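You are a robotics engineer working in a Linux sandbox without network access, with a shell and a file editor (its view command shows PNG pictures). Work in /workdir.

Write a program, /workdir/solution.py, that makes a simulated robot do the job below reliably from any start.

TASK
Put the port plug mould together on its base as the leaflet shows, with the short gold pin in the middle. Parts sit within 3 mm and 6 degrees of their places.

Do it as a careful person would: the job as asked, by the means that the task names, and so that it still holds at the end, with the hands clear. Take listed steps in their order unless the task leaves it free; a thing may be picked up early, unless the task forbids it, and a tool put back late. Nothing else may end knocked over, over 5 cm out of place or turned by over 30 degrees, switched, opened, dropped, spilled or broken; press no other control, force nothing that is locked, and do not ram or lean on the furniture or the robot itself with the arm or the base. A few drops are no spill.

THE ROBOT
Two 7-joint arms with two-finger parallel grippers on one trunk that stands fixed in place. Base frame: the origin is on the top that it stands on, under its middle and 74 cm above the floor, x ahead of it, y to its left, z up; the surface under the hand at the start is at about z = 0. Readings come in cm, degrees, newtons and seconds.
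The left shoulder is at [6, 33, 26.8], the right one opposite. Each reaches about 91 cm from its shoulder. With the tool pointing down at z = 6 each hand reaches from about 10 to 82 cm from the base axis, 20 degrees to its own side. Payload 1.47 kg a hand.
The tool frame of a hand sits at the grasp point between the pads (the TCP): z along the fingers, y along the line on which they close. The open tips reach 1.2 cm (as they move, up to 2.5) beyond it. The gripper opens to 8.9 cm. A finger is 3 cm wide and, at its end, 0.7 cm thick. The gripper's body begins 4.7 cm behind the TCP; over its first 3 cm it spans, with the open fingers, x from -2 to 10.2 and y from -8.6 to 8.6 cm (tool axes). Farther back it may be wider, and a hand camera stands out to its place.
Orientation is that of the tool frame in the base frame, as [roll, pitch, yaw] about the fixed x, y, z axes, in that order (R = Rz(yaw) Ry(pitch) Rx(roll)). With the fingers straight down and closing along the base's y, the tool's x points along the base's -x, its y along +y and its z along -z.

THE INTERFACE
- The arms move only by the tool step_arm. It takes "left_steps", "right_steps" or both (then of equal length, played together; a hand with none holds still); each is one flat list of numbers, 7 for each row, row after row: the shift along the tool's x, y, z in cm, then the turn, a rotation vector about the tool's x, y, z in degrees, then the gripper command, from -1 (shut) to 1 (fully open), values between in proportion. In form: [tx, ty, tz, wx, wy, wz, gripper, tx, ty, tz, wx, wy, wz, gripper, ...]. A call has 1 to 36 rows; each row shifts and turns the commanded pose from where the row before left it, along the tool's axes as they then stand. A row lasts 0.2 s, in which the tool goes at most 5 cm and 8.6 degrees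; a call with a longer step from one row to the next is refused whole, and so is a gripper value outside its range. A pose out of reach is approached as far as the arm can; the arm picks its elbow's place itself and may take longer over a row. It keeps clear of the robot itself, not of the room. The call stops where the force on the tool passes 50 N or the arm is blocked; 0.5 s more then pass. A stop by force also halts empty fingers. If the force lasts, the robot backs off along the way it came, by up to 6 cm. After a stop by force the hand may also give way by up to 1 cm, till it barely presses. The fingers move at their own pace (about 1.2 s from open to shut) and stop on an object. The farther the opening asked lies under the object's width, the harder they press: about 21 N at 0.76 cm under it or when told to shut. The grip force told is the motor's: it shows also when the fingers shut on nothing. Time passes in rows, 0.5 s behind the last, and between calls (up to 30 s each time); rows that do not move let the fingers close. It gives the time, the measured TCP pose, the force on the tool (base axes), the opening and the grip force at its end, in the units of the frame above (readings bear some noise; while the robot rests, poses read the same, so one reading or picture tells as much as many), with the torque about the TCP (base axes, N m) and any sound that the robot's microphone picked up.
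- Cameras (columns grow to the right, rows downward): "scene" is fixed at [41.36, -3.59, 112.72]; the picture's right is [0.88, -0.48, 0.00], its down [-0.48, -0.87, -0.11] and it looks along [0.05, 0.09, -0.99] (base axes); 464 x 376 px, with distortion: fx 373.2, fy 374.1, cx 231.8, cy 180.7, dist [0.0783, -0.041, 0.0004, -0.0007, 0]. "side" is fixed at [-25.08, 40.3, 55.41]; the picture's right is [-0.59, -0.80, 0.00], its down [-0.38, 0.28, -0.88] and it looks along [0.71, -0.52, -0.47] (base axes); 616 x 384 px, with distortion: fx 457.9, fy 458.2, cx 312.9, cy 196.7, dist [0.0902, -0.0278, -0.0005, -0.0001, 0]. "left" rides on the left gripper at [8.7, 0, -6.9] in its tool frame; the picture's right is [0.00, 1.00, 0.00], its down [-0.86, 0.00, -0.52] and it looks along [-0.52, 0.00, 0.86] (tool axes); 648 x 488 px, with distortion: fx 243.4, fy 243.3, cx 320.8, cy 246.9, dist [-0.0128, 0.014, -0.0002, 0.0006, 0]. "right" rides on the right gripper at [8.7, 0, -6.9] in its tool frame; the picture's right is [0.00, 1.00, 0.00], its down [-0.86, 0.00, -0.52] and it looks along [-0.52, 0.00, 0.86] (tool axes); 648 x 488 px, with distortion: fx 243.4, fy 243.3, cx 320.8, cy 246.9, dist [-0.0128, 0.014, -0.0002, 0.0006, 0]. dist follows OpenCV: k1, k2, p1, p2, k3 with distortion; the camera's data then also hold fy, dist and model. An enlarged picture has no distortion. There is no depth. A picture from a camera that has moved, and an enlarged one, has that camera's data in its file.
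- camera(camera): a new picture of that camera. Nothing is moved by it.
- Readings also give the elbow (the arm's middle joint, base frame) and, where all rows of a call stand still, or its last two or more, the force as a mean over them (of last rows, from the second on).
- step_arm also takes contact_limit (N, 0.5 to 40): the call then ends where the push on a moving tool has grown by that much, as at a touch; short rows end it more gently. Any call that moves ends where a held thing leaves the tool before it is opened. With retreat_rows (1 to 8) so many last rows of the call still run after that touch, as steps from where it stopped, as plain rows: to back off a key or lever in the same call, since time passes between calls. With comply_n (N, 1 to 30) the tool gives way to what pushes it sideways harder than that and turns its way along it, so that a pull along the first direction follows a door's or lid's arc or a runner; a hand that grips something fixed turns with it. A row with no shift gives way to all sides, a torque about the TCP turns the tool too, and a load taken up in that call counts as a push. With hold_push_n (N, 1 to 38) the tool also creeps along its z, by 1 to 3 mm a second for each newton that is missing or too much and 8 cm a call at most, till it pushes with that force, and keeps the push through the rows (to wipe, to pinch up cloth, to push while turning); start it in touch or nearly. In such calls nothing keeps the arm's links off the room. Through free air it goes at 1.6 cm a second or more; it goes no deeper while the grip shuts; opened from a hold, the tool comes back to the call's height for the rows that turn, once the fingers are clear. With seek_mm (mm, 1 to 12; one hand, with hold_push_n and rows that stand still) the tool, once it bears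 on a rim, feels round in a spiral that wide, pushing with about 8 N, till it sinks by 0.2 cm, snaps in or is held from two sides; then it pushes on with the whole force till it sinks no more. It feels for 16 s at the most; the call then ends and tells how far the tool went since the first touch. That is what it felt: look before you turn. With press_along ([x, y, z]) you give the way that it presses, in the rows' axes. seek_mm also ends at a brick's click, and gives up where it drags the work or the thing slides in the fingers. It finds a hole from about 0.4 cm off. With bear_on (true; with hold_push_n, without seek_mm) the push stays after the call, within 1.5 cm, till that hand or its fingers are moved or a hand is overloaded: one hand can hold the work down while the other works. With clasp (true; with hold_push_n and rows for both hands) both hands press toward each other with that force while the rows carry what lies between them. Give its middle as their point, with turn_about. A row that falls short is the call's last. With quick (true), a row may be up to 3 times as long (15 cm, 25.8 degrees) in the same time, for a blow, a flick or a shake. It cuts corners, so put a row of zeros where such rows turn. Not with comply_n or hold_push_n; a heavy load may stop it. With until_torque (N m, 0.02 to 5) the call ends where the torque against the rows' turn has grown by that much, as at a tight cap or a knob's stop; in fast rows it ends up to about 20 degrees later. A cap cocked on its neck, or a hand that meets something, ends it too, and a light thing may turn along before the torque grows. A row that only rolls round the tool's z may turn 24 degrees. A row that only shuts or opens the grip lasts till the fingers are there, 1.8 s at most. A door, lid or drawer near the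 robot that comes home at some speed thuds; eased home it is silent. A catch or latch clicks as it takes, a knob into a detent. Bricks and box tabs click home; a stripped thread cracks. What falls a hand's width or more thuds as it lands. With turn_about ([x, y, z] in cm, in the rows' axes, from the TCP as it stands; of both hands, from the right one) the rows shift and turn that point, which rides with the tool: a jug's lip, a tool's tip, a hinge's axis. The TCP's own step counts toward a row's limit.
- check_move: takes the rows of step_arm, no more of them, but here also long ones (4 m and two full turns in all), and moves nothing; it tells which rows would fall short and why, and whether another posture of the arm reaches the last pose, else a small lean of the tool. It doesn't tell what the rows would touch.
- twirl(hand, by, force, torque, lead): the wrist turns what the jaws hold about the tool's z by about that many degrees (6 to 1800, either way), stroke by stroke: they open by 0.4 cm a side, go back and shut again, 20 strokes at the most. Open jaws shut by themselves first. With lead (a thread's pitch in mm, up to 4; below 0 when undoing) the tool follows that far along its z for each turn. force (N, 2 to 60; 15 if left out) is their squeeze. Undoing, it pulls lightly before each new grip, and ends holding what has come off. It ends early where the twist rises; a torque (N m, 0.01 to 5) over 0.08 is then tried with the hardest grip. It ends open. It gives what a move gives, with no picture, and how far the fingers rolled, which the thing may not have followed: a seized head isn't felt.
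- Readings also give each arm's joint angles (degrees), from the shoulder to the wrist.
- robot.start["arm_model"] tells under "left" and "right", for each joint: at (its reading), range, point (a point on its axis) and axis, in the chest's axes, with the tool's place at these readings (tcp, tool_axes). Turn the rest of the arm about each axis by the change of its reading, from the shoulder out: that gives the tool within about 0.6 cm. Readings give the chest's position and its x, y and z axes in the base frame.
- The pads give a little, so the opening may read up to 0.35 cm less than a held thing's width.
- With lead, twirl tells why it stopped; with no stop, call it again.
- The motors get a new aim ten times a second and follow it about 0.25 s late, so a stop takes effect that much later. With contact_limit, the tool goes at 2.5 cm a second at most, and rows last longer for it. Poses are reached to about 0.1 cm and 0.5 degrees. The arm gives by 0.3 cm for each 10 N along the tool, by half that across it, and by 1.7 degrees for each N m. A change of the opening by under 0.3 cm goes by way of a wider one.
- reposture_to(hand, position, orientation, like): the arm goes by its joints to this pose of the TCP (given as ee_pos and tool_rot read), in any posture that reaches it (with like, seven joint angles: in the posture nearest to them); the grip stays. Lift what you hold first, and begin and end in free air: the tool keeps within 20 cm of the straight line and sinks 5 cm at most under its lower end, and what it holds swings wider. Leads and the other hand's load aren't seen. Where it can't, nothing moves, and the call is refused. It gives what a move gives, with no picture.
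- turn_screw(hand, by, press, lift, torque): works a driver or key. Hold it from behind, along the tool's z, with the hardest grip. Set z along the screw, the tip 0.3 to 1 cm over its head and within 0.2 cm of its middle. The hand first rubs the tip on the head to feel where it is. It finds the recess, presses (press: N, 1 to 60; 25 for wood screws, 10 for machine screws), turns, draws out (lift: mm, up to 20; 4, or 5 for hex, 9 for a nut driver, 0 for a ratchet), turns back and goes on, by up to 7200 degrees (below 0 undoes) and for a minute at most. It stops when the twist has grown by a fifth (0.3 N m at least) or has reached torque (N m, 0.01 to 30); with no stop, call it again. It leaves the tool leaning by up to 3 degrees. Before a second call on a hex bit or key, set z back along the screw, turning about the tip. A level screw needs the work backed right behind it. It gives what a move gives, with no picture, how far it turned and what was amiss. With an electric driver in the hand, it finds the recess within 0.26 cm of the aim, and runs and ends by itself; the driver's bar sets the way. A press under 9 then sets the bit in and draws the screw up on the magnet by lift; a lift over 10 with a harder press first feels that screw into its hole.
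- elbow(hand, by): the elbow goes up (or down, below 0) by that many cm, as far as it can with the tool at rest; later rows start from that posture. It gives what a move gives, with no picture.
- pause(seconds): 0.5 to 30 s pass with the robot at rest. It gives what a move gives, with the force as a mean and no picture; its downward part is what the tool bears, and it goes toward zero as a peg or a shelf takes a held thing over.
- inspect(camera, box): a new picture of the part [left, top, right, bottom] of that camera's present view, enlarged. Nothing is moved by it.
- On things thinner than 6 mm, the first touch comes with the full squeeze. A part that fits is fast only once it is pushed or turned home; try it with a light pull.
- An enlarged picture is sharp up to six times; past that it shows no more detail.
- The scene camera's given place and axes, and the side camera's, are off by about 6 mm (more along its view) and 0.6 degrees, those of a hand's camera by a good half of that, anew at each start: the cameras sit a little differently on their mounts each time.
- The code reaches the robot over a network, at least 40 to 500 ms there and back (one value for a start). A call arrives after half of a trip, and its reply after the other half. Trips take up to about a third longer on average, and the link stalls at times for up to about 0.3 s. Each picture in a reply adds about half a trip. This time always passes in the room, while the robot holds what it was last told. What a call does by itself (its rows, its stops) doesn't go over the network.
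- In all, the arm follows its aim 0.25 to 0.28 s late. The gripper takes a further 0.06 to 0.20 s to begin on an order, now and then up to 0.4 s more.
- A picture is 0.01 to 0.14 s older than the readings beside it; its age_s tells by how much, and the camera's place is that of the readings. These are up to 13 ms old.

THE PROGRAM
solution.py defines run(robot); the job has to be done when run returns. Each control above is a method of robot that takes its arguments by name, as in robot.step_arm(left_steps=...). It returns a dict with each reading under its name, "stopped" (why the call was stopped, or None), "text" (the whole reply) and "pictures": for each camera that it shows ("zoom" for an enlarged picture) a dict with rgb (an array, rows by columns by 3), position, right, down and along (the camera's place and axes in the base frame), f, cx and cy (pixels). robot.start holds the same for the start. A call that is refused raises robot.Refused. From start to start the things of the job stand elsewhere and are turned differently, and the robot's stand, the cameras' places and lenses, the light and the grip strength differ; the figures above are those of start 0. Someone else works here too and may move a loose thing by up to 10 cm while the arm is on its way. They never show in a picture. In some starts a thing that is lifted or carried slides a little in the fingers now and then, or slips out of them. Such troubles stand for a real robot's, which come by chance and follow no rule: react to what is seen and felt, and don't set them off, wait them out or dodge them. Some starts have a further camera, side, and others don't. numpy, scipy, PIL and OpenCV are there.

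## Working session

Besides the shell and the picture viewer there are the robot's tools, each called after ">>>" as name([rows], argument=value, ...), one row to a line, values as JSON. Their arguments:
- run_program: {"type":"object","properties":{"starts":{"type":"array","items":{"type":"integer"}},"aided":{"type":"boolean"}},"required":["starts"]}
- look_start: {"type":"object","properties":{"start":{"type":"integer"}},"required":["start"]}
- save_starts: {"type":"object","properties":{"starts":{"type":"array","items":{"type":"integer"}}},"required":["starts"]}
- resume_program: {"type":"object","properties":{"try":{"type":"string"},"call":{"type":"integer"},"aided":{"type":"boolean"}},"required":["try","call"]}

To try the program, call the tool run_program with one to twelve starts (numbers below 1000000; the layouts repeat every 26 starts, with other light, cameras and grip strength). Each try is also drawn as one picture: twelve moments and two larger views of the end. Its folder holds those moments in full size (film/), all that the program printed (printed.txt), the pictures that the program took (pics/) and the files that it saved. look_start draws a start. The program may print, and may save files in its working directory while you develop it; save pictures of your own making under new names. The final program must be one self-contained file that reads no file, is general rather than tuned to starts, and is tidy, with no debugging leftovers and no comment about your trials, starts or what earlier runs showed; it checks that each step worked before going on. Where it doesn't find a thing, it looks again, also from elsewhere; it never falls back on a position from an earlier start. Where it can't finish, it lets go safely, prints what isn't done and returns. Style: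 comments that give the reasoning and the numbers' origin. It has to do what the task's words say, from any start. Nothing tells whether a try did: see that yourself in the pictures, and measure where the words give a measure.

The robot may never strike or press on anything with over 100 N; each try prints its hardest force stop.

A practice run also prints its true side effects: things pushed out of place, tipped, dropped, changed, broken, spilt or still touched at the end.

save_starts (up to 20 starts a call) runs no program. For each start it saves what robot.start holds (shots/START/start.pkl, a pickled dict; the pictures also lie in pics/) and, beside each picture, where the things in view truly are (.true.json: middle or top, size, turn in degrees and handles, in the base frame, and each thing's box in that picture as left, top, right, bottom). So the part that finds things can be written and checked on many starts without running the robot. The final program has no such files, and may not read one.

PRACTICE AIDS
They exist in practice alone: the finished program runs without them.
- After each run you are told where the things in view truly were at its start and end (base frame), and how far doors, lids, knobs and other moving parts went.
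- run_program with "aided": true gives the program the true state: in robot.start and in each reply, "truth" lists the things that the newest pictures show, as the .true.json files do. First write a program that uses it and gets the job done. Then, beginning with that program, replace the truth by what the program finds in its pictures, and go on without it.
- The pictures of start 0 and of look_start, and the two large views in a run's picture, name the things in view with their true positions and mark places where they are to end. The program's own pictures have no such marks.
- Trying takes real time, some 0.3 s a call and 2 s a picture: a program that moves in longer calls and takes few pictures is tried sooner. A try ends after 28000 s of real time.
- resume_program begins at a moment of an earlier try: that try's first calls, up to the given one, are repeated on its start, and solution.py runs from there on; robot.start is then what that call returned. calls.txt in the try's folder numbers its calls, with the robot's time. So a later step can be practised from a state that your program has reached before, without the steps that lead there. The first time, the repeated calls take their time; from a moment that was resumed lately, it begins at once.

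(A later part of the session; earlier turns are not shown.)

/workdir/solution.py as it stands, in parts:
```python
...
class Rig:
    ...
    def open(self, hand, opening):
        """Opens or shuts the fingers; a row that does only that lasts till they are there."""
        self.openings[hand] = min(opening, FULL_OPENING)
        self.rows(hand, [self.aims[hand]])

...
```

```bash
cd /workdir; cat src/70_hands.py; cat dev/debug.py
```

```text
# ---------------------------------------------------------------------------
# Handling: taking a part up, setting it down, drawing it along, and seating it
# ---------------------------------------------------------------------------

TOUCH = 4                # N: well over the force readings' noise of about 1 N
# Where to try a part that has landed on a rim. The bores leave 0.5 mm all round, and the hand scatters by as much.
TAPS = [moved(turn("z", 137.5 * n), (0.04 * math.sqrt(n), 0, 0)) for n in range(14)]


class Handler(Planner):
    def __init__(self, robot):
        super().__init__(robot)
        self.below = None    # while the hand is down on a visit: that visit, and the tool pose at its end

    def move(self, goal):
        """A move through what should be free air, which ends at a touch."""
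        stop = self.rig.line(self.hand, goal, contact_limit=TOUCH)
        if stop:
            self.touches += [self.rig.tool(self.hand)] * (self.held is None)
            raise Setback(stop)
        self.rig.sample(self.hand)

    def back_out(self):
        """Leaves a visit by the way that was checked for it."""
        if self.below:
            (visit, end), self.below = self.below, None
            rig, hand = self.rig, self.hand
            rise = end[2, 3] + visit.knee[2] - rig.aims[hand][2, 3]
            stop = rise > 0.1 and rig.line(hand, shift(*visit.knee * rise / visit.knee[2]) @ rig.aims[hand], pace=0.5)
            if not stop and rise > -0.5 and length((rig.aims[hand] - shift(*visit.knee) @ end)[:2, 3]) > 1:
                stop = rig.line(hand, shift(*visit.knee) @ end)
            stop = stop or rig.line(hand, shift(*visit.high) @ end)
            if stop:
                self.below = visit, end
                raise Setback(stop)

    def come_down(self, part, visit):
        """Brings the open hand to the knee over a loose part, looking again on the way. Gives the tool pose below."""
        rig, hand = self.rig, visit.hand
        # The visit's pose may be one of the part's twins, or a spot on its top.
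        twin = inverse(part.resting()) @ visit.pose
        self.park(HANDS[hand == "left"])
        rig.open(hand, visit.opening)
        self.travel(hand, visit.posture)
        self.check_round(hand, part.middle)
        for at_knee in (False, True):
            if part not in self.loose or self.refit(hand, part) is False:
                raise Setback(f"the {part.kind.name} is not where it was")
            self.below = visit, visit.hold.tool(part.pose @ twin)
            if not at_knee:
                self.move(shift(*visit.knee) @ self.below[1])
        return self.below[1]

    def take(self, part, visit):
        rig, hand = self.rig, visit.hand
        end = self.come_down(part, visit)
        try:
            self.move(end)
        except Setback:
            # The fingers may have shifted it, or it doesn't lie as was thought.
            self.lose(part)
            raise
        self.forget(part)
        part.pose = end @ visit.hold.pose
        view = rig.look_at(hand, part)
        found = fit(part, [view], freedom(xy=0.1, yaw=0.5), self.things())
        self.held, self.hold = part, Hold(part.kind, inverse(rig.tool(hand)) @ found.pose, visit.hold.width)
        # The pads bring the part to their middle.
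        self.hold.pose[1, 3] -= moved(self.hold.pose, part.kind.middle)[1]
        rig.open(hand, 0)
        log('gripped', part.kind.name, rig.width(hand), rig.now[hand + '_gripper_force'], self.hold.pose[:3,3]-visit.hold.pose[:3,3])
        self.check_grip()
        self.below = visit, rig.aims[hand]
        self.back_out()
        self.see_held()

    def check_grip(self):
        if self.held and abs(self.rig.width(self.hand) - self.hold.width) > 0.4:
            raise Setback(f"the {self.held.kind.name} is not in the fingers")

    def see_held(self):
        """Measures how the part sits in the fingers."""
        self.check_grip()
        rig, part, hold = self.rig, self.held, self.hold
        view = rig.look_at(self.hand, Thing(part.shape, rig.tool(self.hand) @ hold.pose))
        tool = rig.tool(self.hand)
        part.pose = tool @ hold.pose
        found = fit_held(part, view, tool, self.things(part))
        log('hold', (inverse(tool) @ found.pose - hold.pose)[:3, 3], twist(inverse(tool) @ found.pose @ inverse(hold.pose)), f'{found.share:.2f}', 'SLID' if found.share < 0.55 or length((found.pose - part.pose)[:3, 3]) > 0.12 else '')
        part.pose, hold.pose = found.pose, inverse(tool) @ found.pose

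    def let_go(self, opening):
        self.held.pose = self.rig.tool(self.hand) @ self.hold.pose
        self.held = None
        self.rig.open(self.hand, opening)
        self.below = self.below[0], self.rig.tool(self.hand)
        self.back_out()

    def set_down(self, visit):
        """Sets the held part on the table."""
        rig, hand, part = self.rig, self.hand, self.held
        self.travel(hand, visit.posture)
        self.see_held()
        self.check_round(hand, visit.pose[:3, 3])
        self.below = visit, self.hold.tool(visit.pose)
        self.move(shift(*visit.knee) @ self.below[1])
        self.see_held()
        self.move(shift(z=0.5) @ self.hold.tool(visit.pose))
        # The table takes the part's weight first, so a light push shows that it is down.
        rig.line(hand, shift(z=-1) @ rig.aims[hand], pace=0.15, contact_limit=TOUCH)
        self.check_grip()
        self.let_go(visit.opening)
        rest = part.kind.rests[Part(part.kind, visit.pose).rest]
        part.pose, part.foot = flat(*part.middle[:2], yaw_of(part.pose @ inverse(rest))) @ rest, 0.0
        self.loose.append(part)
        # On its side it may have rolled.
        if not part.rest:
            self.refit(hand, part)
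        elif not self.inspect(part):
            self.lose(part)

    def drag(self, part, visit, way):
        """Presses on a part and draws it along. The finger tips hold much better than the table, at 0.35."""
        rig, hand = self.rig, visit.hand
        self.move(self.come_down(part, visit))
        rig.line(hand, shift(z=-1.2) @ rig.aims[hand], pace=0.15, contact_limit=TOUCH)
        start, down = rig.tool(hand), (-rig.aims[hand][2, :3]).tolist()
        rig.line(hand, shift(*way) @ rig.aims[hand], pace=0.4, hold_push_n=7, press_along=down)
        part.pose = shift(*(rig.tool(hand) - start)[:2, 3]) @ part.pose
        # The push has left the arm's own aim under the hand, and only a free hand shows where it is.
        rig.line(hand, shift(z=1.2) @ rig.aims[hand], pace=0.5)
        rig.sample(hand)
        self.back_out()
        if part.fallen:
            self.lose(part)
        elif self.refit(hand, part) is False:
            self.spot_parts(hand)

    def host_of(self, step):
        return next(part for part in [self.base] + self.placed if part.kind is step.host)

    def see_mould(self, host):
        """Measures the base and the host anew, since each posture has its own small error. Gives the picture."""
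        view = self.rig.look_at(self.hand, host)
        for thing in dict.fromkeys((self.base, host)) if view else ():
            found = fit(thing, [view], freedom(xy=0.1, z=0.03, yaw=0.3), self.things(thing))
            if found.share > 0.6 and found.count > 20:
                if thing is self.base:
                    self.rebase(found.pose)
                thing.pose = found.pose
        return view

    def line_up(self, step, visit):
        """The tool pose that has the held part on its seat, from new pictures of both."""
        host = self.host_of(step)
        self.see_held()
        self.see_mould(host)
        seat = moved(host.pose, (step.x, 0, step.foot - host.foot))
        # The visit says which way round; the planned ways are multiples of 30 degrees.
        yaw = yaw_of(host.pose) + 30 * round(yaw_of(inverse(self.table) @ visit.pose) / 30)
        end = self.hold.tool(flat(*seat[:2], yaw, seat[2]))
        self.below = visit, end
        return end

    def seat(self, step, visit):
        """Lines the held part up over its seat, from high up and again from nearby, and sets it there."""
        planned = moved(self.hold.tool(visit.pose), (0, 0, -10))
        self.travel(self.hand, visit.posture)
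        for rise in (1.2, 0.3):
            end = self.line_up(step, visit)
            # A part that has only slid down leaves the hand more room; one that has swung shifts the hand's body.
            if length((moved(end, (0, 0, -10)) - planned)[:2]) > 0.6:
                raise Setback(f"the {step.kind.name} has swung, so the hand's way must be checked again")
            self.move(shift(z=step.entry - step.foot + rise) @ end)
        self.push_home(step, visit, end)
        self.let_go(visit.opening)

    def push_home(self, step, visit, end):
        """Lowers the part till it bears on its seat. Where it catches, it is lifted a little and tried again."""
        rig, hand = self.rig, self.hand
        tare, depth, is_pin = rig.felt(hand), step.entry - step.foot, step.kind in PINS

        def lower(aim, height, pace, limit):
            """Gives how high over its seat the part stays, and the aim that a push from the side asks for, if any."""
            stop = rig.line(hand, shift(z=height) @ aim, pace=pace, contact_limit=limit)
            push = (rig.felt(hand) - tare)[:2]
            self.check_grip()
            off = (rig.tool(hand) - end)[:3, 3]
            log('lowered', step.kind.name, _p(inverse(self.table) @ rig.tool(hand) @ self.hold.pose), 'off', off[:2], f'left {off[2]:.2f} of {depth:.1f}', bool(stop), rig.now[hand + '_force'] - tare)
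            return off[2], [shift(*off[:2] + 0.04 * push / length(push)) @ end] if length(push) > 1.5 else []

        # At the entry it may meet a rim or a loose pin's tip, so the push is light.
        aim = end
        for tap in TAPS:
            left, asked = lower(aim, max(depth - 0.5, -0.25), 0.2, TOUCH if is_pin else 7)
            if left < depth - 0.22:
                break
            if is_pin and 0 < left - depth < 0.3:
                self.correct_depth(left - depth)
            rig.line(hand, shift(z=0.3) @ rig.aims[hand])
            end = self.line_up(step, visit)
            aim = next(iter(asked), shift(*tap) @ end)
            rig.line(hand, shift(z=depth + 0.3) @ aim)
        else:
            raise Setback(f"the {step.kind.name} doesn't go in")
        # A pin's head is home by now. Other parts only rub from here on, or catch 0.8 cm or more over their seats.
        aim = next(iter(asked), aim)
        for tap in TAPS[1:9]:
            if is_pin:
                return
            left, asked = lower(aim, -0.25, 0.5, 12)
            if left < 0.35:
                return
            rig.line(hand, shift(z=0.3) @ rig.aims[hand])
            aim = next(iter(asked), shift(*tap) @ end)
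            rig.line(hand, shift(z=left + 0.3) @ aim)
        raise Setback(f"the {step.kind.name} doesn't go home")

    def correct_depth(self, lower):
        """Touch has shown the held part to hang lower than thought: it is that much farther along the line of sight."""
        foot = self.hold.pose[:3, 3]
        sight = foot - (self.rig.lenses[self.hand] @ self.rig.mounts[self.hand])[:3, 3]
        self.hold.pose = shift(*sight * lower / -(sight @ self.hold.pose[:3, 2])) @ self.hold.pose

    def see_seated(self, step):
        """The part, if the hand's camera shows it on its seat."""
        host = self.host_of(step)
        view = self.see_mould(host)
        if view is None:
            return None
        part = Part(step.kind, host.pose @ shift(step.x, 0, step.foot - host.foot), step.foot)
        found = fit(part, [view], freedom(xy=0.1, z=0.03 * step.kind.radius, yaw=0 if step.kind.round else 1), self.things())
        log('seated', part.kind.name, (inverse(part.pose) @ found.pose)[:3, 3], found.share, found.count, colour_share(Part(part.kind, found.pose), view, self.things()))
        return Part(step.kind, found.pose, step.foot) if found.share > 0.55 and length((found.pose - part.pose)[:3, 3]) < 0.25 else None

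    def find_seated(self, step):
        """The part, if it is on its seat as seen from where the hand is, or else from one of two sides."""
        seat, part = moved(self.table, (step.x, 0, step.foot)), self.see_seated(step)
        for headings in (range(-120, 0, 30), range(30, 121, 30)):
            if not part and self.aim_camera(self.hand, seat, 25, [(heading, 0) for heading in headings]):
                part = self.see_seated(step)
        if not part:
            self.lost.setdefault(step.kind, seat)
        return part
# ---- development only: logging ----
import time as _time, pickle as _pickle, os as _os, sys as _sys
np.set_printoptions(precision=2,suppress=True,linewidth=200)
_LOG=open('log.txt','w'); _os.makedirs('fits',exist_ok=True); _N=[0,0]; _RIG=[None]
def log(*a):
    print(f'[{_N[0]} t{_RIG[0].now["time"] if _RIG[0] else 0:.0f} c{_time.process_time():.0f}]',*a,file=_LOG,flush=True)
def _p(T): return f'({T[0,3]:.2f},{T[1,3]:.2f},{T[2,3]:.2f} yaw{yaw_of(T):.1f} lean{min(lean_of(T),180-lean_of(T)):.1f})'
class _Spy:
    def __init__(s,robot): s.r=robot; s.start=robot.start; s.Refused=robot.Refused
    def __getattr__(s,name):
        f=getattr(s.r,name)
        def call(**k):
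            _N[0]+=1
            try: r=f(**k)
            except s.r.Refused as e:
                log("REFUSED",name,e,np.round(k.get("like",0))); raise
            odd={a:b for a,b in r.items() if a not in s.start and 'mean force' not in a and 'joints allow' not in a and 'stopped' not in a and b is not None}
            if odd and name not in('camera','inspect'): log('  reply',odd)
            if r.get('truth'): s.truth=r['truth']
            return r
        return call
_init=Rig.__init__
def _i(s,robot): _init(s,_Spy(robot)); _RIG[0]=s
Rig.__init__=_i
_rows=Rig.rows
def _r(s,hand,poses,**k):
    stop=_rows(s,hand,poses,**k); T=s.tool(hand); n=s.now
    log(f'rows {hand[0]} n{len(poses)}',k or '',_p(T),'off',T[:3,3]-poses[-1][:3,3],twist(T@inverse(poses[-1])),'F',n[hand+'_force'],'w',n[hand+'_gripper_width'],'q',s.posture(hand).round(0).astype(int),(stop or '')[:110])
    return stop
Rig.rows=_r
_swing=Rig.swing
def _s(s,hand,goal,*a):
    n=_N[0]; stop=_swing(s,hand,goal,*a); T=s.tool(hand)
    log(f'swing {hand[0]} x{_N[0]-n}',_p(T),'off',T[:3,3]-s.aims[hand][:3,3],'q',s.posture(hand).round(0).astype(int),'dq',(s.posture(hand)-goal).round(0).astype(int),'F',s.now[hand+'_force'],'w',s.now[hand+'_gripper_width'],stop or '')
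    return stop
Rig.swing=_s
_look=Rig.look
def _l(s,camera,points=None):
    v=_look(s,camera,points)
    if v is not None: v.n=_N[0]; v.cam=camera; v.readings={k:x for k,x in s.now.items() if k not in('pictures','text','truth','arm_model')}; v.mount=s.mounts[camera].copy()
    if v is not None: _pickle.dump((v.cam,v.readings,v.mount,v.told),open(f'fits/{v.n:04d}.pkl','wb'))
    return v
Rig.look=_l
_fit=fit
def _name(shape): return next((k.name for k in [BASE,RACK]+[s.kind for s in STEPS] if k.shape is shape),'other').replace(' ','_')
def fit(thing,views,loose,others=(),reach=0.3,about=None,mount=None):
    f=_fit(thing,views,loose,others,reach,about,mount)
    log('fit',_name(thing.shape),[getattr(v,'n',0) for v in views],_p(f.pose),'d',f.pose[:3,3]-thing.pose[:3,3],twist(f.pose@inverse(thing.pose)),f'share {f.share:.2f} n{f.count}',*((mount[:3,3],twist(mount)) if mount is not None else ()))
    if len(views)==1 and getattr(views[0],'n',0):
        v=views[0]; im=v.rgb.copy(); P,uv,n=outline(Thing(thing.shape,f.pose),v,others)
        if len(P):
            g,ok=nearest_edges(v,uv,n,2)
            for p,o in zip(uv,ok&(abs(g)<1.2)): cv2.circle(im,(int(p[0]*16),int(p[1]*16)),20,(0,255,0) if o else (255,0,255),-1,cv2.LINE_AA,4)
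        _N[1]+=1; cv2.putText(im,f'{v.n} {_name(thing.shape)} {f.share:.2f}',(5,24),0,0.8,(255,255,0),2)
        cv2.imwrite(f'fits/{v.n:04d}_{_N[1]:04d}_{_name(thing.shape)}.jpg',im[...,::-1])
    return f
class _P(_pickle.Pickler):
    def __init__(s,f):
        super().__init__(f); G=globals(); s.ids={id(v):k for k,v in G.items() if isinstance(v,(Kind,Shape)) or (isinstance(v,type) and v.__module__==Kind.__module__)}
        s.ids.update({id(v.shape):k+'.shape' for k,v in G.items() if isinstance(v,Kind)}); s.ids.update({id(x):f'STEPS[{i}]' for i,x in enumerate(STEPS)})
    def persistent_id(s,o): return 'None' if isinstance(o,_Spy) else s.ids.get(id(o))
class _U(_pickle.Unpickler):
    def persistent_load(s,k): return eval(k,globals())
def _vs(s): d=dict(s.__dict__); d.update(_slopes={},_colours=None,_covered=None); return d
View.__getstate__=_vs
def _dump(o,name):
    with open(name,'wb') as f: _P(f).dump(o)
def _load(name): return _U(open(name,'rb')).load()
```

```bash
cd /workdir; ls; ls runs | tail -12; d=$(ls -d runs/029* | head -1); ls $d; head -c 1500 $d/calls.txt; echo; cat $d/printed.txt | head -20; cat src/*.py | awk '{l=length($0); if(l>120)a++; if(l>130)b++; if(l>140)c++} END{print a,b,c}'; which black ruff flake8 pyflakes pylint; python3 -c "import pyflakes" ; cat dev/ed.py; cat tmp/ev.sh
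```

```text
dev
pics
runs
shots
solution.py
src
src_bak1
src_bak10
src_bak2
src_bak3
src_bak4
src_bak5
src_bak6
src_bak7
src_bak8
src_bak9
start0
tmp
027_start2025
028_start2
029_start2029
029_start2032
029_start2036
029_start2037
029_start2040
029_start2044
029_start2045
029_start2051
029_start2052
029_start2053
calls.txt
film
film.png
fits
log.txt
pics
printed.txt
solution.py
1 8.2 s reposture_to
2 9.1 s step_arm
3 10.7 s reposture_to
4 12.2 s reposture_to
5 13.4 s pause
6 13.6 s inspect
7 15.4 s reposture_to
8 16.6 s pause
9 16.8 s inspect
10 18.6 s reposture_to
11 19.9 s pause
12 20.0 s inspect
13 21.5 s reposture_to
14 22.8 s pause
15 22.9 s inspect
16 24.9 s reposture_to
17 26.1 s pause
18 26.3 s inspect
19 27.9 s reposture_to
20 29.1 s pause
21 29.3 s inspect
22 33.6 s reposture_to
23 34.5 s step_arm
24 37.1 s reposture_to
25 38.3 s pause
26 38.4 s inspect
27 40.3 s reposture_to
28 41.5 s pause
29 41.6 s inspect
30 43.3 s reposture_to
31 44.5 s pause
32 44.7 s inspect
33 46.2 s reposture_to
34 47.4 s pause
35 47.6 s inspect
36 49.5 s reposture_to
37 50.7 s pause
38 50.8 s inspect
39 52.5 s reposture_to
40 53.6 s pause
41 53.8 s inspect
42 57.0 s reposture_to
43 58.2 s pause
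44 58.6 s camera
45 59.1 s inspect
46 59.7 s inspect
47 60.4 s inspect
48 61.1 s inspect
49 61.8 s inspect
50 62.2 s inspect
51 62.6 s inspect
52 63.0 s inspect
53 63.6 s inspect
54 64.1 s inspect
55 64.6 s inspect
56 65.4 s inspect
57 66.0 s inspect
58 66.6 s inspect
59 67.1 s inspect
60 67.7 s inspect
61 68.3 s inspect
62 68.9 s inspect
63 69.3 s inspect
64 70.0 s inspect
65 70.7 s inspect
66 71.2 s inspect
67 73.1 s reposture_to
68 74.3 s pause
69 74.5 s camera
70 75.1 s inspect
71 75.8 s inspect
72 76.6 s inspect
73 77.0 s inspect
74 77.5 s inspect
75 78.1 s inspect
76 78.6 s inspect
77 79.2 s inspect
78 79.9 s inspect
79 80.4 s inspect
80 81.1 s inspect
81 84.3 s repo
The mould is put together.
69 21 4
def sub(p,*pairs):
    p='/workdir/'+p; s=open(p).read()
    for a,b in pairs:
        assert a in s,(p,a)
        s=s.replace(a,b)
    open(p,'w').write(s)
def between(p,a,b,new):
    p='/workdir/'+p; s=open(p).read(); i=s.index(a); j=s.index(b,i) if b else len(s)
    open(p,'w').write(s[:i]+new+s[j:])
#!/bin/bash
# events of a run
grep -E "${3:-=== MOVE|SETBACK|gripped|SLID|lowered|seated|REFUSED|reply|NOTE|EXAMINE|ODD}" /workdir/runs/$1*/log.txt | cut -c1-${2:-190}which: no black in (/usr/local/sbin:/usr/local/bin:/usr/sbin:/usr/bin:/sbin:/bin)
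which: no ruff in (/usr/local/sbin:/usr/local/bin:/usr/sbin:/usr/bin:/sbin:/bin)
which: no flake8 in (/usr/local/sbin:/usr/local/bin:/usr/sbin:/usr/bin:/sbin:/bin)
which: no pyflakes in (/usr/local/sbin:/usr/local/bin:/usr/sbin:/usr/bin:/sbin:/bin)
which: no pylint in (/usr/local/sbin:/usr/local/bin:/usr/sbin:/usr/bin:/sbin:/bin)
Traceback (most recent call last):
  File "<string>", line 1, in <module>
    import pyflakes
ModuleNotFoundError: No module named 'pyflakes'
```

```bash
cd /workdir; cp -r src src_bak11
python3 - <<'EOF'
import re,glob,json
# take the log lines out of src, remembering after which line each stood, so the debug build can put them back
anchors=[]
for f in sorted(glob.glob('src/[0-9]*.py')):
    lines=open(f).read().split('\n'); out=[]
    for l in lines:
        if re.match(r"\s*(if views: )?log\(",l):
            anchors.append((out[-1].strip(),l))
        else: out.append(l)
    open(f,'w').write('\n'.join(out))
for a in anchors: print(a[0][:110])
anchors=[(a,l.split('; print(')[0]) for a,l in anchors]
open('dev/anchors.py','w').write('ANCHORS=[\n'+''.join(f' {a!r},\n' for a in anchors)+']\n')
EOF
cat > dev/build.py <<'EOF'
import glob,sys
src=''.join(open(f).read() for f in sorted(glob.glob('/workdir/src/[0-9]*.py')))
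if 'debug' in sys.argv:
    exec(open('/workdir/dev/anchors.py').read())
    lines=src.split('\n')
    for a,l in ANCHORS:
        at=[i for i,x in enumerate(lines) if x.strip()==a]
        if len(at)!=1: print('ANCHOR',len(at),a)
        for i in at[::-1]: lines.insert(i+1,l)
    src='\n'.join(lines)
for t in sys.argv[1:]: src+='\n\n'+open(f'/workdir/dev/{t}.py').read()
compile(src,'s','exec'); open('/workdir/solution.py','w').write(src); print(len(src.splitlines()),'lines')
EOF
grep -n "log(" src/*.py | grep -v np.log; awk 'length($0)>120{print FILENAME":"FNR": "$0}' src/*.py; head -20 tmp/t25.py
```

```text
kept, flipped = (fit(Thing(part.shape, pose), views, freedom(xy=0.05, yaw=0.5), others, 0.15) for pose in pose
found, merit = best_guess(part.kind, views, self.things(part), part.middle, 2, self.chance) if views else (Non
part, merit = best_guess(kind, views, self.things(), point, 11, self.chance)
pose, rating = hunt(kind, [traces], places * (1, 1, 0), self.chance)[0]
rig.open(hand, 0)
found = fit_held(part, view, tool, self.things(part))
off = (rig.tool(hand) - end)[:3, 3]
found = fit(part, [view], freedom(xy=0.1, z=0.03 * step.kind.radius, yaw=0 if step.kind.round else 1), self.th
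move = self.choose(step)
reasons[-1] = str(setback)
src/20_parts.py:8:# Tints as log(R/G), log(B/G), log brightness. WOOD is the table's usual one; the
src/30_vision.py:65:        """log(R/G), log(B/G) and log brightness of each pixel."""
src/10_geometry.py:125:             lines = [(a, b) for box in self.boxes for a, b in itertools.combinations(grid(*box), 2) if np.sum(a != b) == 1]
src/10_geometry.py:173:             overs.append([np.maximum(self.boxes[:, i, 0] - points[..., i], points[..., i] - self.boxes[:, i, 1]) for i in range(3)])
src/10_geometry.py:178:             nearest = np.minimum(nearest, (np.sqrt((np.maximum(over, 0) ** 2).sum(0)) + np.minimum(over.max(0), 0)).min(-1))
src/20_parts.py:54:             tipped = [turn(axis, degrees + slant) @ shift(*-self.middle) for slant in (range(-15, 16) if self.round else [0])]
src/20_parts.py:118:     rims = [rim for side, height in ((bores, z), (below or bores, 0)) for places, radius in side for rim in holes(places, radius, height)]
src/20_parts.py:120:     return Kind(name, Shape([(-x / 2, x / 2, -y / 2, y / 2, 0, z)], rims=rims), colours, y, bite, falls, flips=not below)
src/20_parts.py:167:                                 rims=[(0, 0, 0.41, 0), (0, 0, 0.6, 0.2), (0, 0, 1.29, 3.4), (0, 0, 1.15, 4.6), (0, 0, 0.345, 4.6)]),
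src/20_parts.py:169: RING = Kind("locating ring", Shape(rods=[(0, 0, 2.48, 0, 1.15)], rims=[(0, 0, 2.45, 0), (0, 0, 2.45, 1.15), (0, 0, 1.46, 1.15)]),
src/25_body.py:97:         """Which postures have the wrist near the shoulder's axis or behind it. There the controller holds the elbow loosely."""
src/25_body.py:98:         wrists = self.from_above(self.balls(postures)[:, self.link_of == 6][:, 0]) * np.exp(-1j * np.radians(postures[:, 0]))
src/25_body.py:131:             steps = (effect @ np.linalg.solve(effect.transpose(0, 2, 1) @ effect + np.eye(6), errors[..., None]))[..., 0]
src/30_vision.py:77:                 # Whatever the cast, the table is the warmest of the large surfaces, and fills over a sixth of a first picture.
src/30_vision.py:79:                 self._wood = np.median(tints[(warmth >= np.quantile(warmth, 0.86)) & (warmth <= np.quantile(warmth, 0.92)), :2], 0)
src/30_vision.py:81:             self._wood = np.median(tints[near], 0) if near.mean() > 0.02 else np.append(self._wood, np.median(tints[:, 2]))
src/30_vision.py:93:                     gap = (tints[..., 0] - red) ** 2 + (tints[..., 1] - blue) ** 2 + 0.03 * (tints[..., 2] - bright) ** 2
src/30_vision.py:302:     """The part as it is, or upside down in the same place if the views say so. A plate's two faces differ in their bores."""
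src/35_hunt.py:23:     sides = np.column_stack([np.sqrt(1 - up ** 2) * np.cos(2.4 * index), np.sqrt(1 - up ** 2) * np.sin(2.4 * index), up])
src/35_hunt.py:32:         points.append(np.vstack([edges[:, :3], edges[:, :3] + 0.1 * edges[:, 3:], evenly(skin, 12) * 0.8, evenly(halo, 16, clear)]))
src/35_hunt.py:52:                     cv2.line(accounted[near % EDGE_WAYS], *np.rint([pixel - step, pixel + step]).astype(int).tolist(), 1, 4)
src/35_hunt.py:56:         self.gaps = np.array([cv2.distanceTransform((~(edges & (np.abs(wrapped(ways - way, EDGE_WAYS)) <= 1))).astype(np.uint8),
src/35_hunt.py:73:         """How much each pixel speaks for a part of this kind if it is within its outline, and against it if just outside.
src/35_hunt.py:85:         """How well the view agrees with each pose, up to 2: for edges within the slack (cm), and for a patch of colour."""
src/35_hunt.py:89:         local = points @ (axes.T @ turns).transpose(0, 2, 1).astype(np.float32) + ((middles - view.eye) @ axes).astype(np.float32)[:, None]
src/35_hunt.py:102:     """The few poses of a part that agree best with the traces, with their ratings. floors are points that it may rest on."""
src/35_hunt.py:116:         turns = jolted(Rotation.from_euler("z", chance.uniform(0, 7, (3000, 1))).as_matrix() @ rests[:, :3, :3], 0.25 * leaning)
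src/35_hunt.py:135:         if len(found) < 4 and all(length((pose - other)[:3, 3]) > 0.5 or pose[:3, 2] @ other[:3, 2] < 0.95 for other, _ in found):
src/35_hunt.py:150:     """The likeliest part of this kind within reach of the point, and its merit: true ones have 1.2 to 2, false ones less."""
src/35_hunt.py:167:                     found = fit(Thing(kind.shape, shift(z=floor) @ pose), views, freedom(xy=0.3, yaw=5), known, about=shift(*middle))
src/35_hunt.py:169:     turns, middles = np.array([part.pose[:3, :3] for _, part in guesses]), np.array([part.middle for _, part in guesses])
src/40_plan.py:63:         around, own = (Shape([np.column_stack([points.min(0), points.max(0)])]) for points in (placed.reshape(-1, 3), corners))
src/40_plan.py:160:                  + np.maximum(20 - found[:, 5], 0) / 10 + 3 * self.chain.overhead(found) + DETOUR * self.chain.behind_mast(found)
src/40_plan.py:236:         found = [((along, 0, 0), tip_hold(tilt, 3.2, 1.6)) for along in dict.fromkeys((0, end, -end)) for tilt in (0, 25, -25, 45, 60)]
src/40_plan.py:243:                  for tilt, roll in ((0, 0), (25, 0), (-25, 0), (0, 18), (0, -18)) if kind.round and abs(part.pose[2, 2]) < 0.5]
src/40_plan.py:297:             merit = min(span, 1.5) - abs(lift) / 2 - 0.02 * (1 + kind.radius) * math.hypot(x[touching].mean(), z[touching].mean())
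src/40_plan.py:327:     found = [(merit - abs(tilt) / 150, hold) for tilt in (0, 15, -15, 30, -30, 45, 58, 70) for across in level_axes(kind, rest)
src/50_rig.py:121:         The joints go in steps, which put the hand some 0.5 mm off its aim at random; so one reading counts only in part.
src/60_scene.py:74:             # In one long move the elbow may stray by 3 cm, or the controller pick another posture; in short ones they don't.
src/60_scene.py:87:         At heading 0 the camera is on the hand's far side; at tilt 31 it looks straight down. Gives whether one of them could be reached.
src/60_scene.py:140:             for heading, tilt, distance in ((-110, 0, 27), (-55, -25, 36), (0, 0, 25), (0, 20, 38), (55, -25, 26), (110, 0, 34)):
src/60_scene.py:217:         """Looks closely at a loose part. Gives whether it is there, or None if the view can't tell; if gone, it is forgotten."""
src/60_scene.py:224:             found = fit(Thing(part.shape, part.resting()), [view], freedom(xy=0.15, yaw=1), others, 0.2, shift(*part.middle))
src/60_scene.py:258:         return any(self.aim_camera(hand, point, distance, list(stances)) for hand in sorted(HANDS, key=lambda h: h != self.hand))
src/60_scene.py:261:         """Four pictures of all within reach of a point: from three sides and from above, or, far out, from the near side."""
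src/60_scene.py:264:         sides += [(range(-90, 91, 30), (28,))] + [(range(heading - 15, heading + 16, 15), (50, 65)) for heading in (-50, 50, 0)]
src/60_scene.py:265:         views = (self.rig.look(self.hand, corners) for side in sides if self.look_round(point, 28, list(itertools.product(*side))))
src/60_scene.py:269:         """Looks closely from all sides where a part is thought to be, and takes it as it shows there. Gives whether it does."""
src/60_scene.py:271:         found, merit = best_guess(part.kind, views, self.things(part), part.middle, 2, self.chance) if views else (None, 0)
src/60_scene.py:292:         plates = Shape(rods=[(*chain.shoulder[:2], 12.5, 0, 2) for chain in self.rig.chains.values()] + [(0, 0, 6, 0, 2)])
src/60_scene.py:308:         """Wide views from over the table's middle and its ends, then round the mast, which hides much; or from a start outward."""
src/60_scene.py:334:         for wide in itertools.chain(self.overviews(42, (15, 30, 45), last_seen), self.overviews(34, (-15, 0), last_seen)):
src/65_choose.py:8:     """What to do next with a part. After the visit up it is seated, or set down by the visit down, or drawn along a way."""
src/65_choose.py:85:                 down = up and (self.table_visit(hand, part, hold) if by_table else self.seat_visit(hand, self.step_for(part), hold, gone))
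src/65_choose.py:130:             headings = [math.degrees(math.atan2(pose[1, 2], pose[0, 2])) + aside for aside in (0, 180, 12, 192, -12, 168)]
src/65_choose.py:156:                     if around.hand_gaps(line, shape, 0.2).min() > 0 and around.follow(low, line[2::2], shape) is not None:
src/65_choose.py:170:         return first_of(plan(part, chance) for plan in (self.plan_turn, self.plan_rescue) for part in parts if part.fallen)
src/65_choose.py:173:         """A take-up, or else a drag. With chance it is the last resort, in which a poor hold on a standing part will do."""
src/65_choose.py:179:         strays = sorted((part for part in self.loose if part.astray and part.kind is not RACK), key=lambda part: -part.heights().max())
src/65_choose.py:184:         blocking = [stray for stray in strays if (np.abs(moved(inverse(self.table), stray.middle)[:2]) < (8, 3.5)).all()]
src/70_hands.py:231:         found = fit(part, [view], freedom(xy=0.1, z=0.03 * step.kind.radius, yaw=0 if step.kind.round else 1), self.things())
src/70_hands.py:232:         return Part(step.kind, found.pose, step.foot) if found.share > 0.55 and length((found.pose - part.pose)[:3, 3]) < 0.25 else None
src/80_job.py:48:             if part.kind is step.kind and length(moved(inverse(self.table), part.pose[:3, 3]) - (step.x, 0, step.foot)) < 0.2:
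src/80_job.py:49:                 if part.slant < 2 and not part.rest and (part.kind.round or abs(wrapped(yaw_of(inverse(self.table) @ part.pose), 180)) < 2):
src/80_job.py:121:         for action in (self.recover, lambda: self.held and self.put_away(), *[functools.partial(self.park, hand) for hand in HANDS]):
exec(open('/workdir/dev/fake.py').read())
def log(*a): pass
def play(s,steps=STEPS):
    txt=''
    for step in steps:
        if not [p for p in s.loose if p.kind is step.kind]: txt+=f' [no {step.kind.name}]'
        else:
          for k in range(16):
            t1=time.time()
            try: m=s.choose(step)
            except Setback: part=[p for p in s.loose if p.kind is step.kind][0]; s.forget(part); txt+=f' <{step.kind.name}({part.pose[0,3]:.0f},{part.pose[1,3]:.0f},{wrapped(yaw_of(part.pose),180):.0f}) NONE>'; break
            part,up=m.part,m.up; h=up.hand; what='drag' if m.way is not None else 'put' if m.down else 'seat'
            if what!='seat' or tilt_of(up)>15 or up.cost>50 or part.pose[0,3]<3: txt+=f' <{what} {part.kind.name}({part.pose[0,3]:.0f},{part.pose[1,3]:.0f}) {h[0]} t{tilt_of(up)} c{up.cost:.0f} {up.posture.round().astype(int).tolist()} {time.time()-t1:.0f}s>'
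            if s.hand and h!=s.hand:
                if s.space(s.hand).route(s.rig.posture(s.hand),PARKED,gripper(8.8),s.chance) is None: txt+=' NOPARK'
                put(s,s.hand,PARKED)
            s.hand=h; t1=time.time()
            r1=s.space(h).route(s.rig.posture(h),up.posture,gripper(up.opening),s.chance); r2=[]
            if r1 is None: s.rig.chains[h].refuse(up.posture); txt+=f' NOIN{up.posture.round().astype(int).tolist()}'; continue
            put(s,h,up.posture)
```

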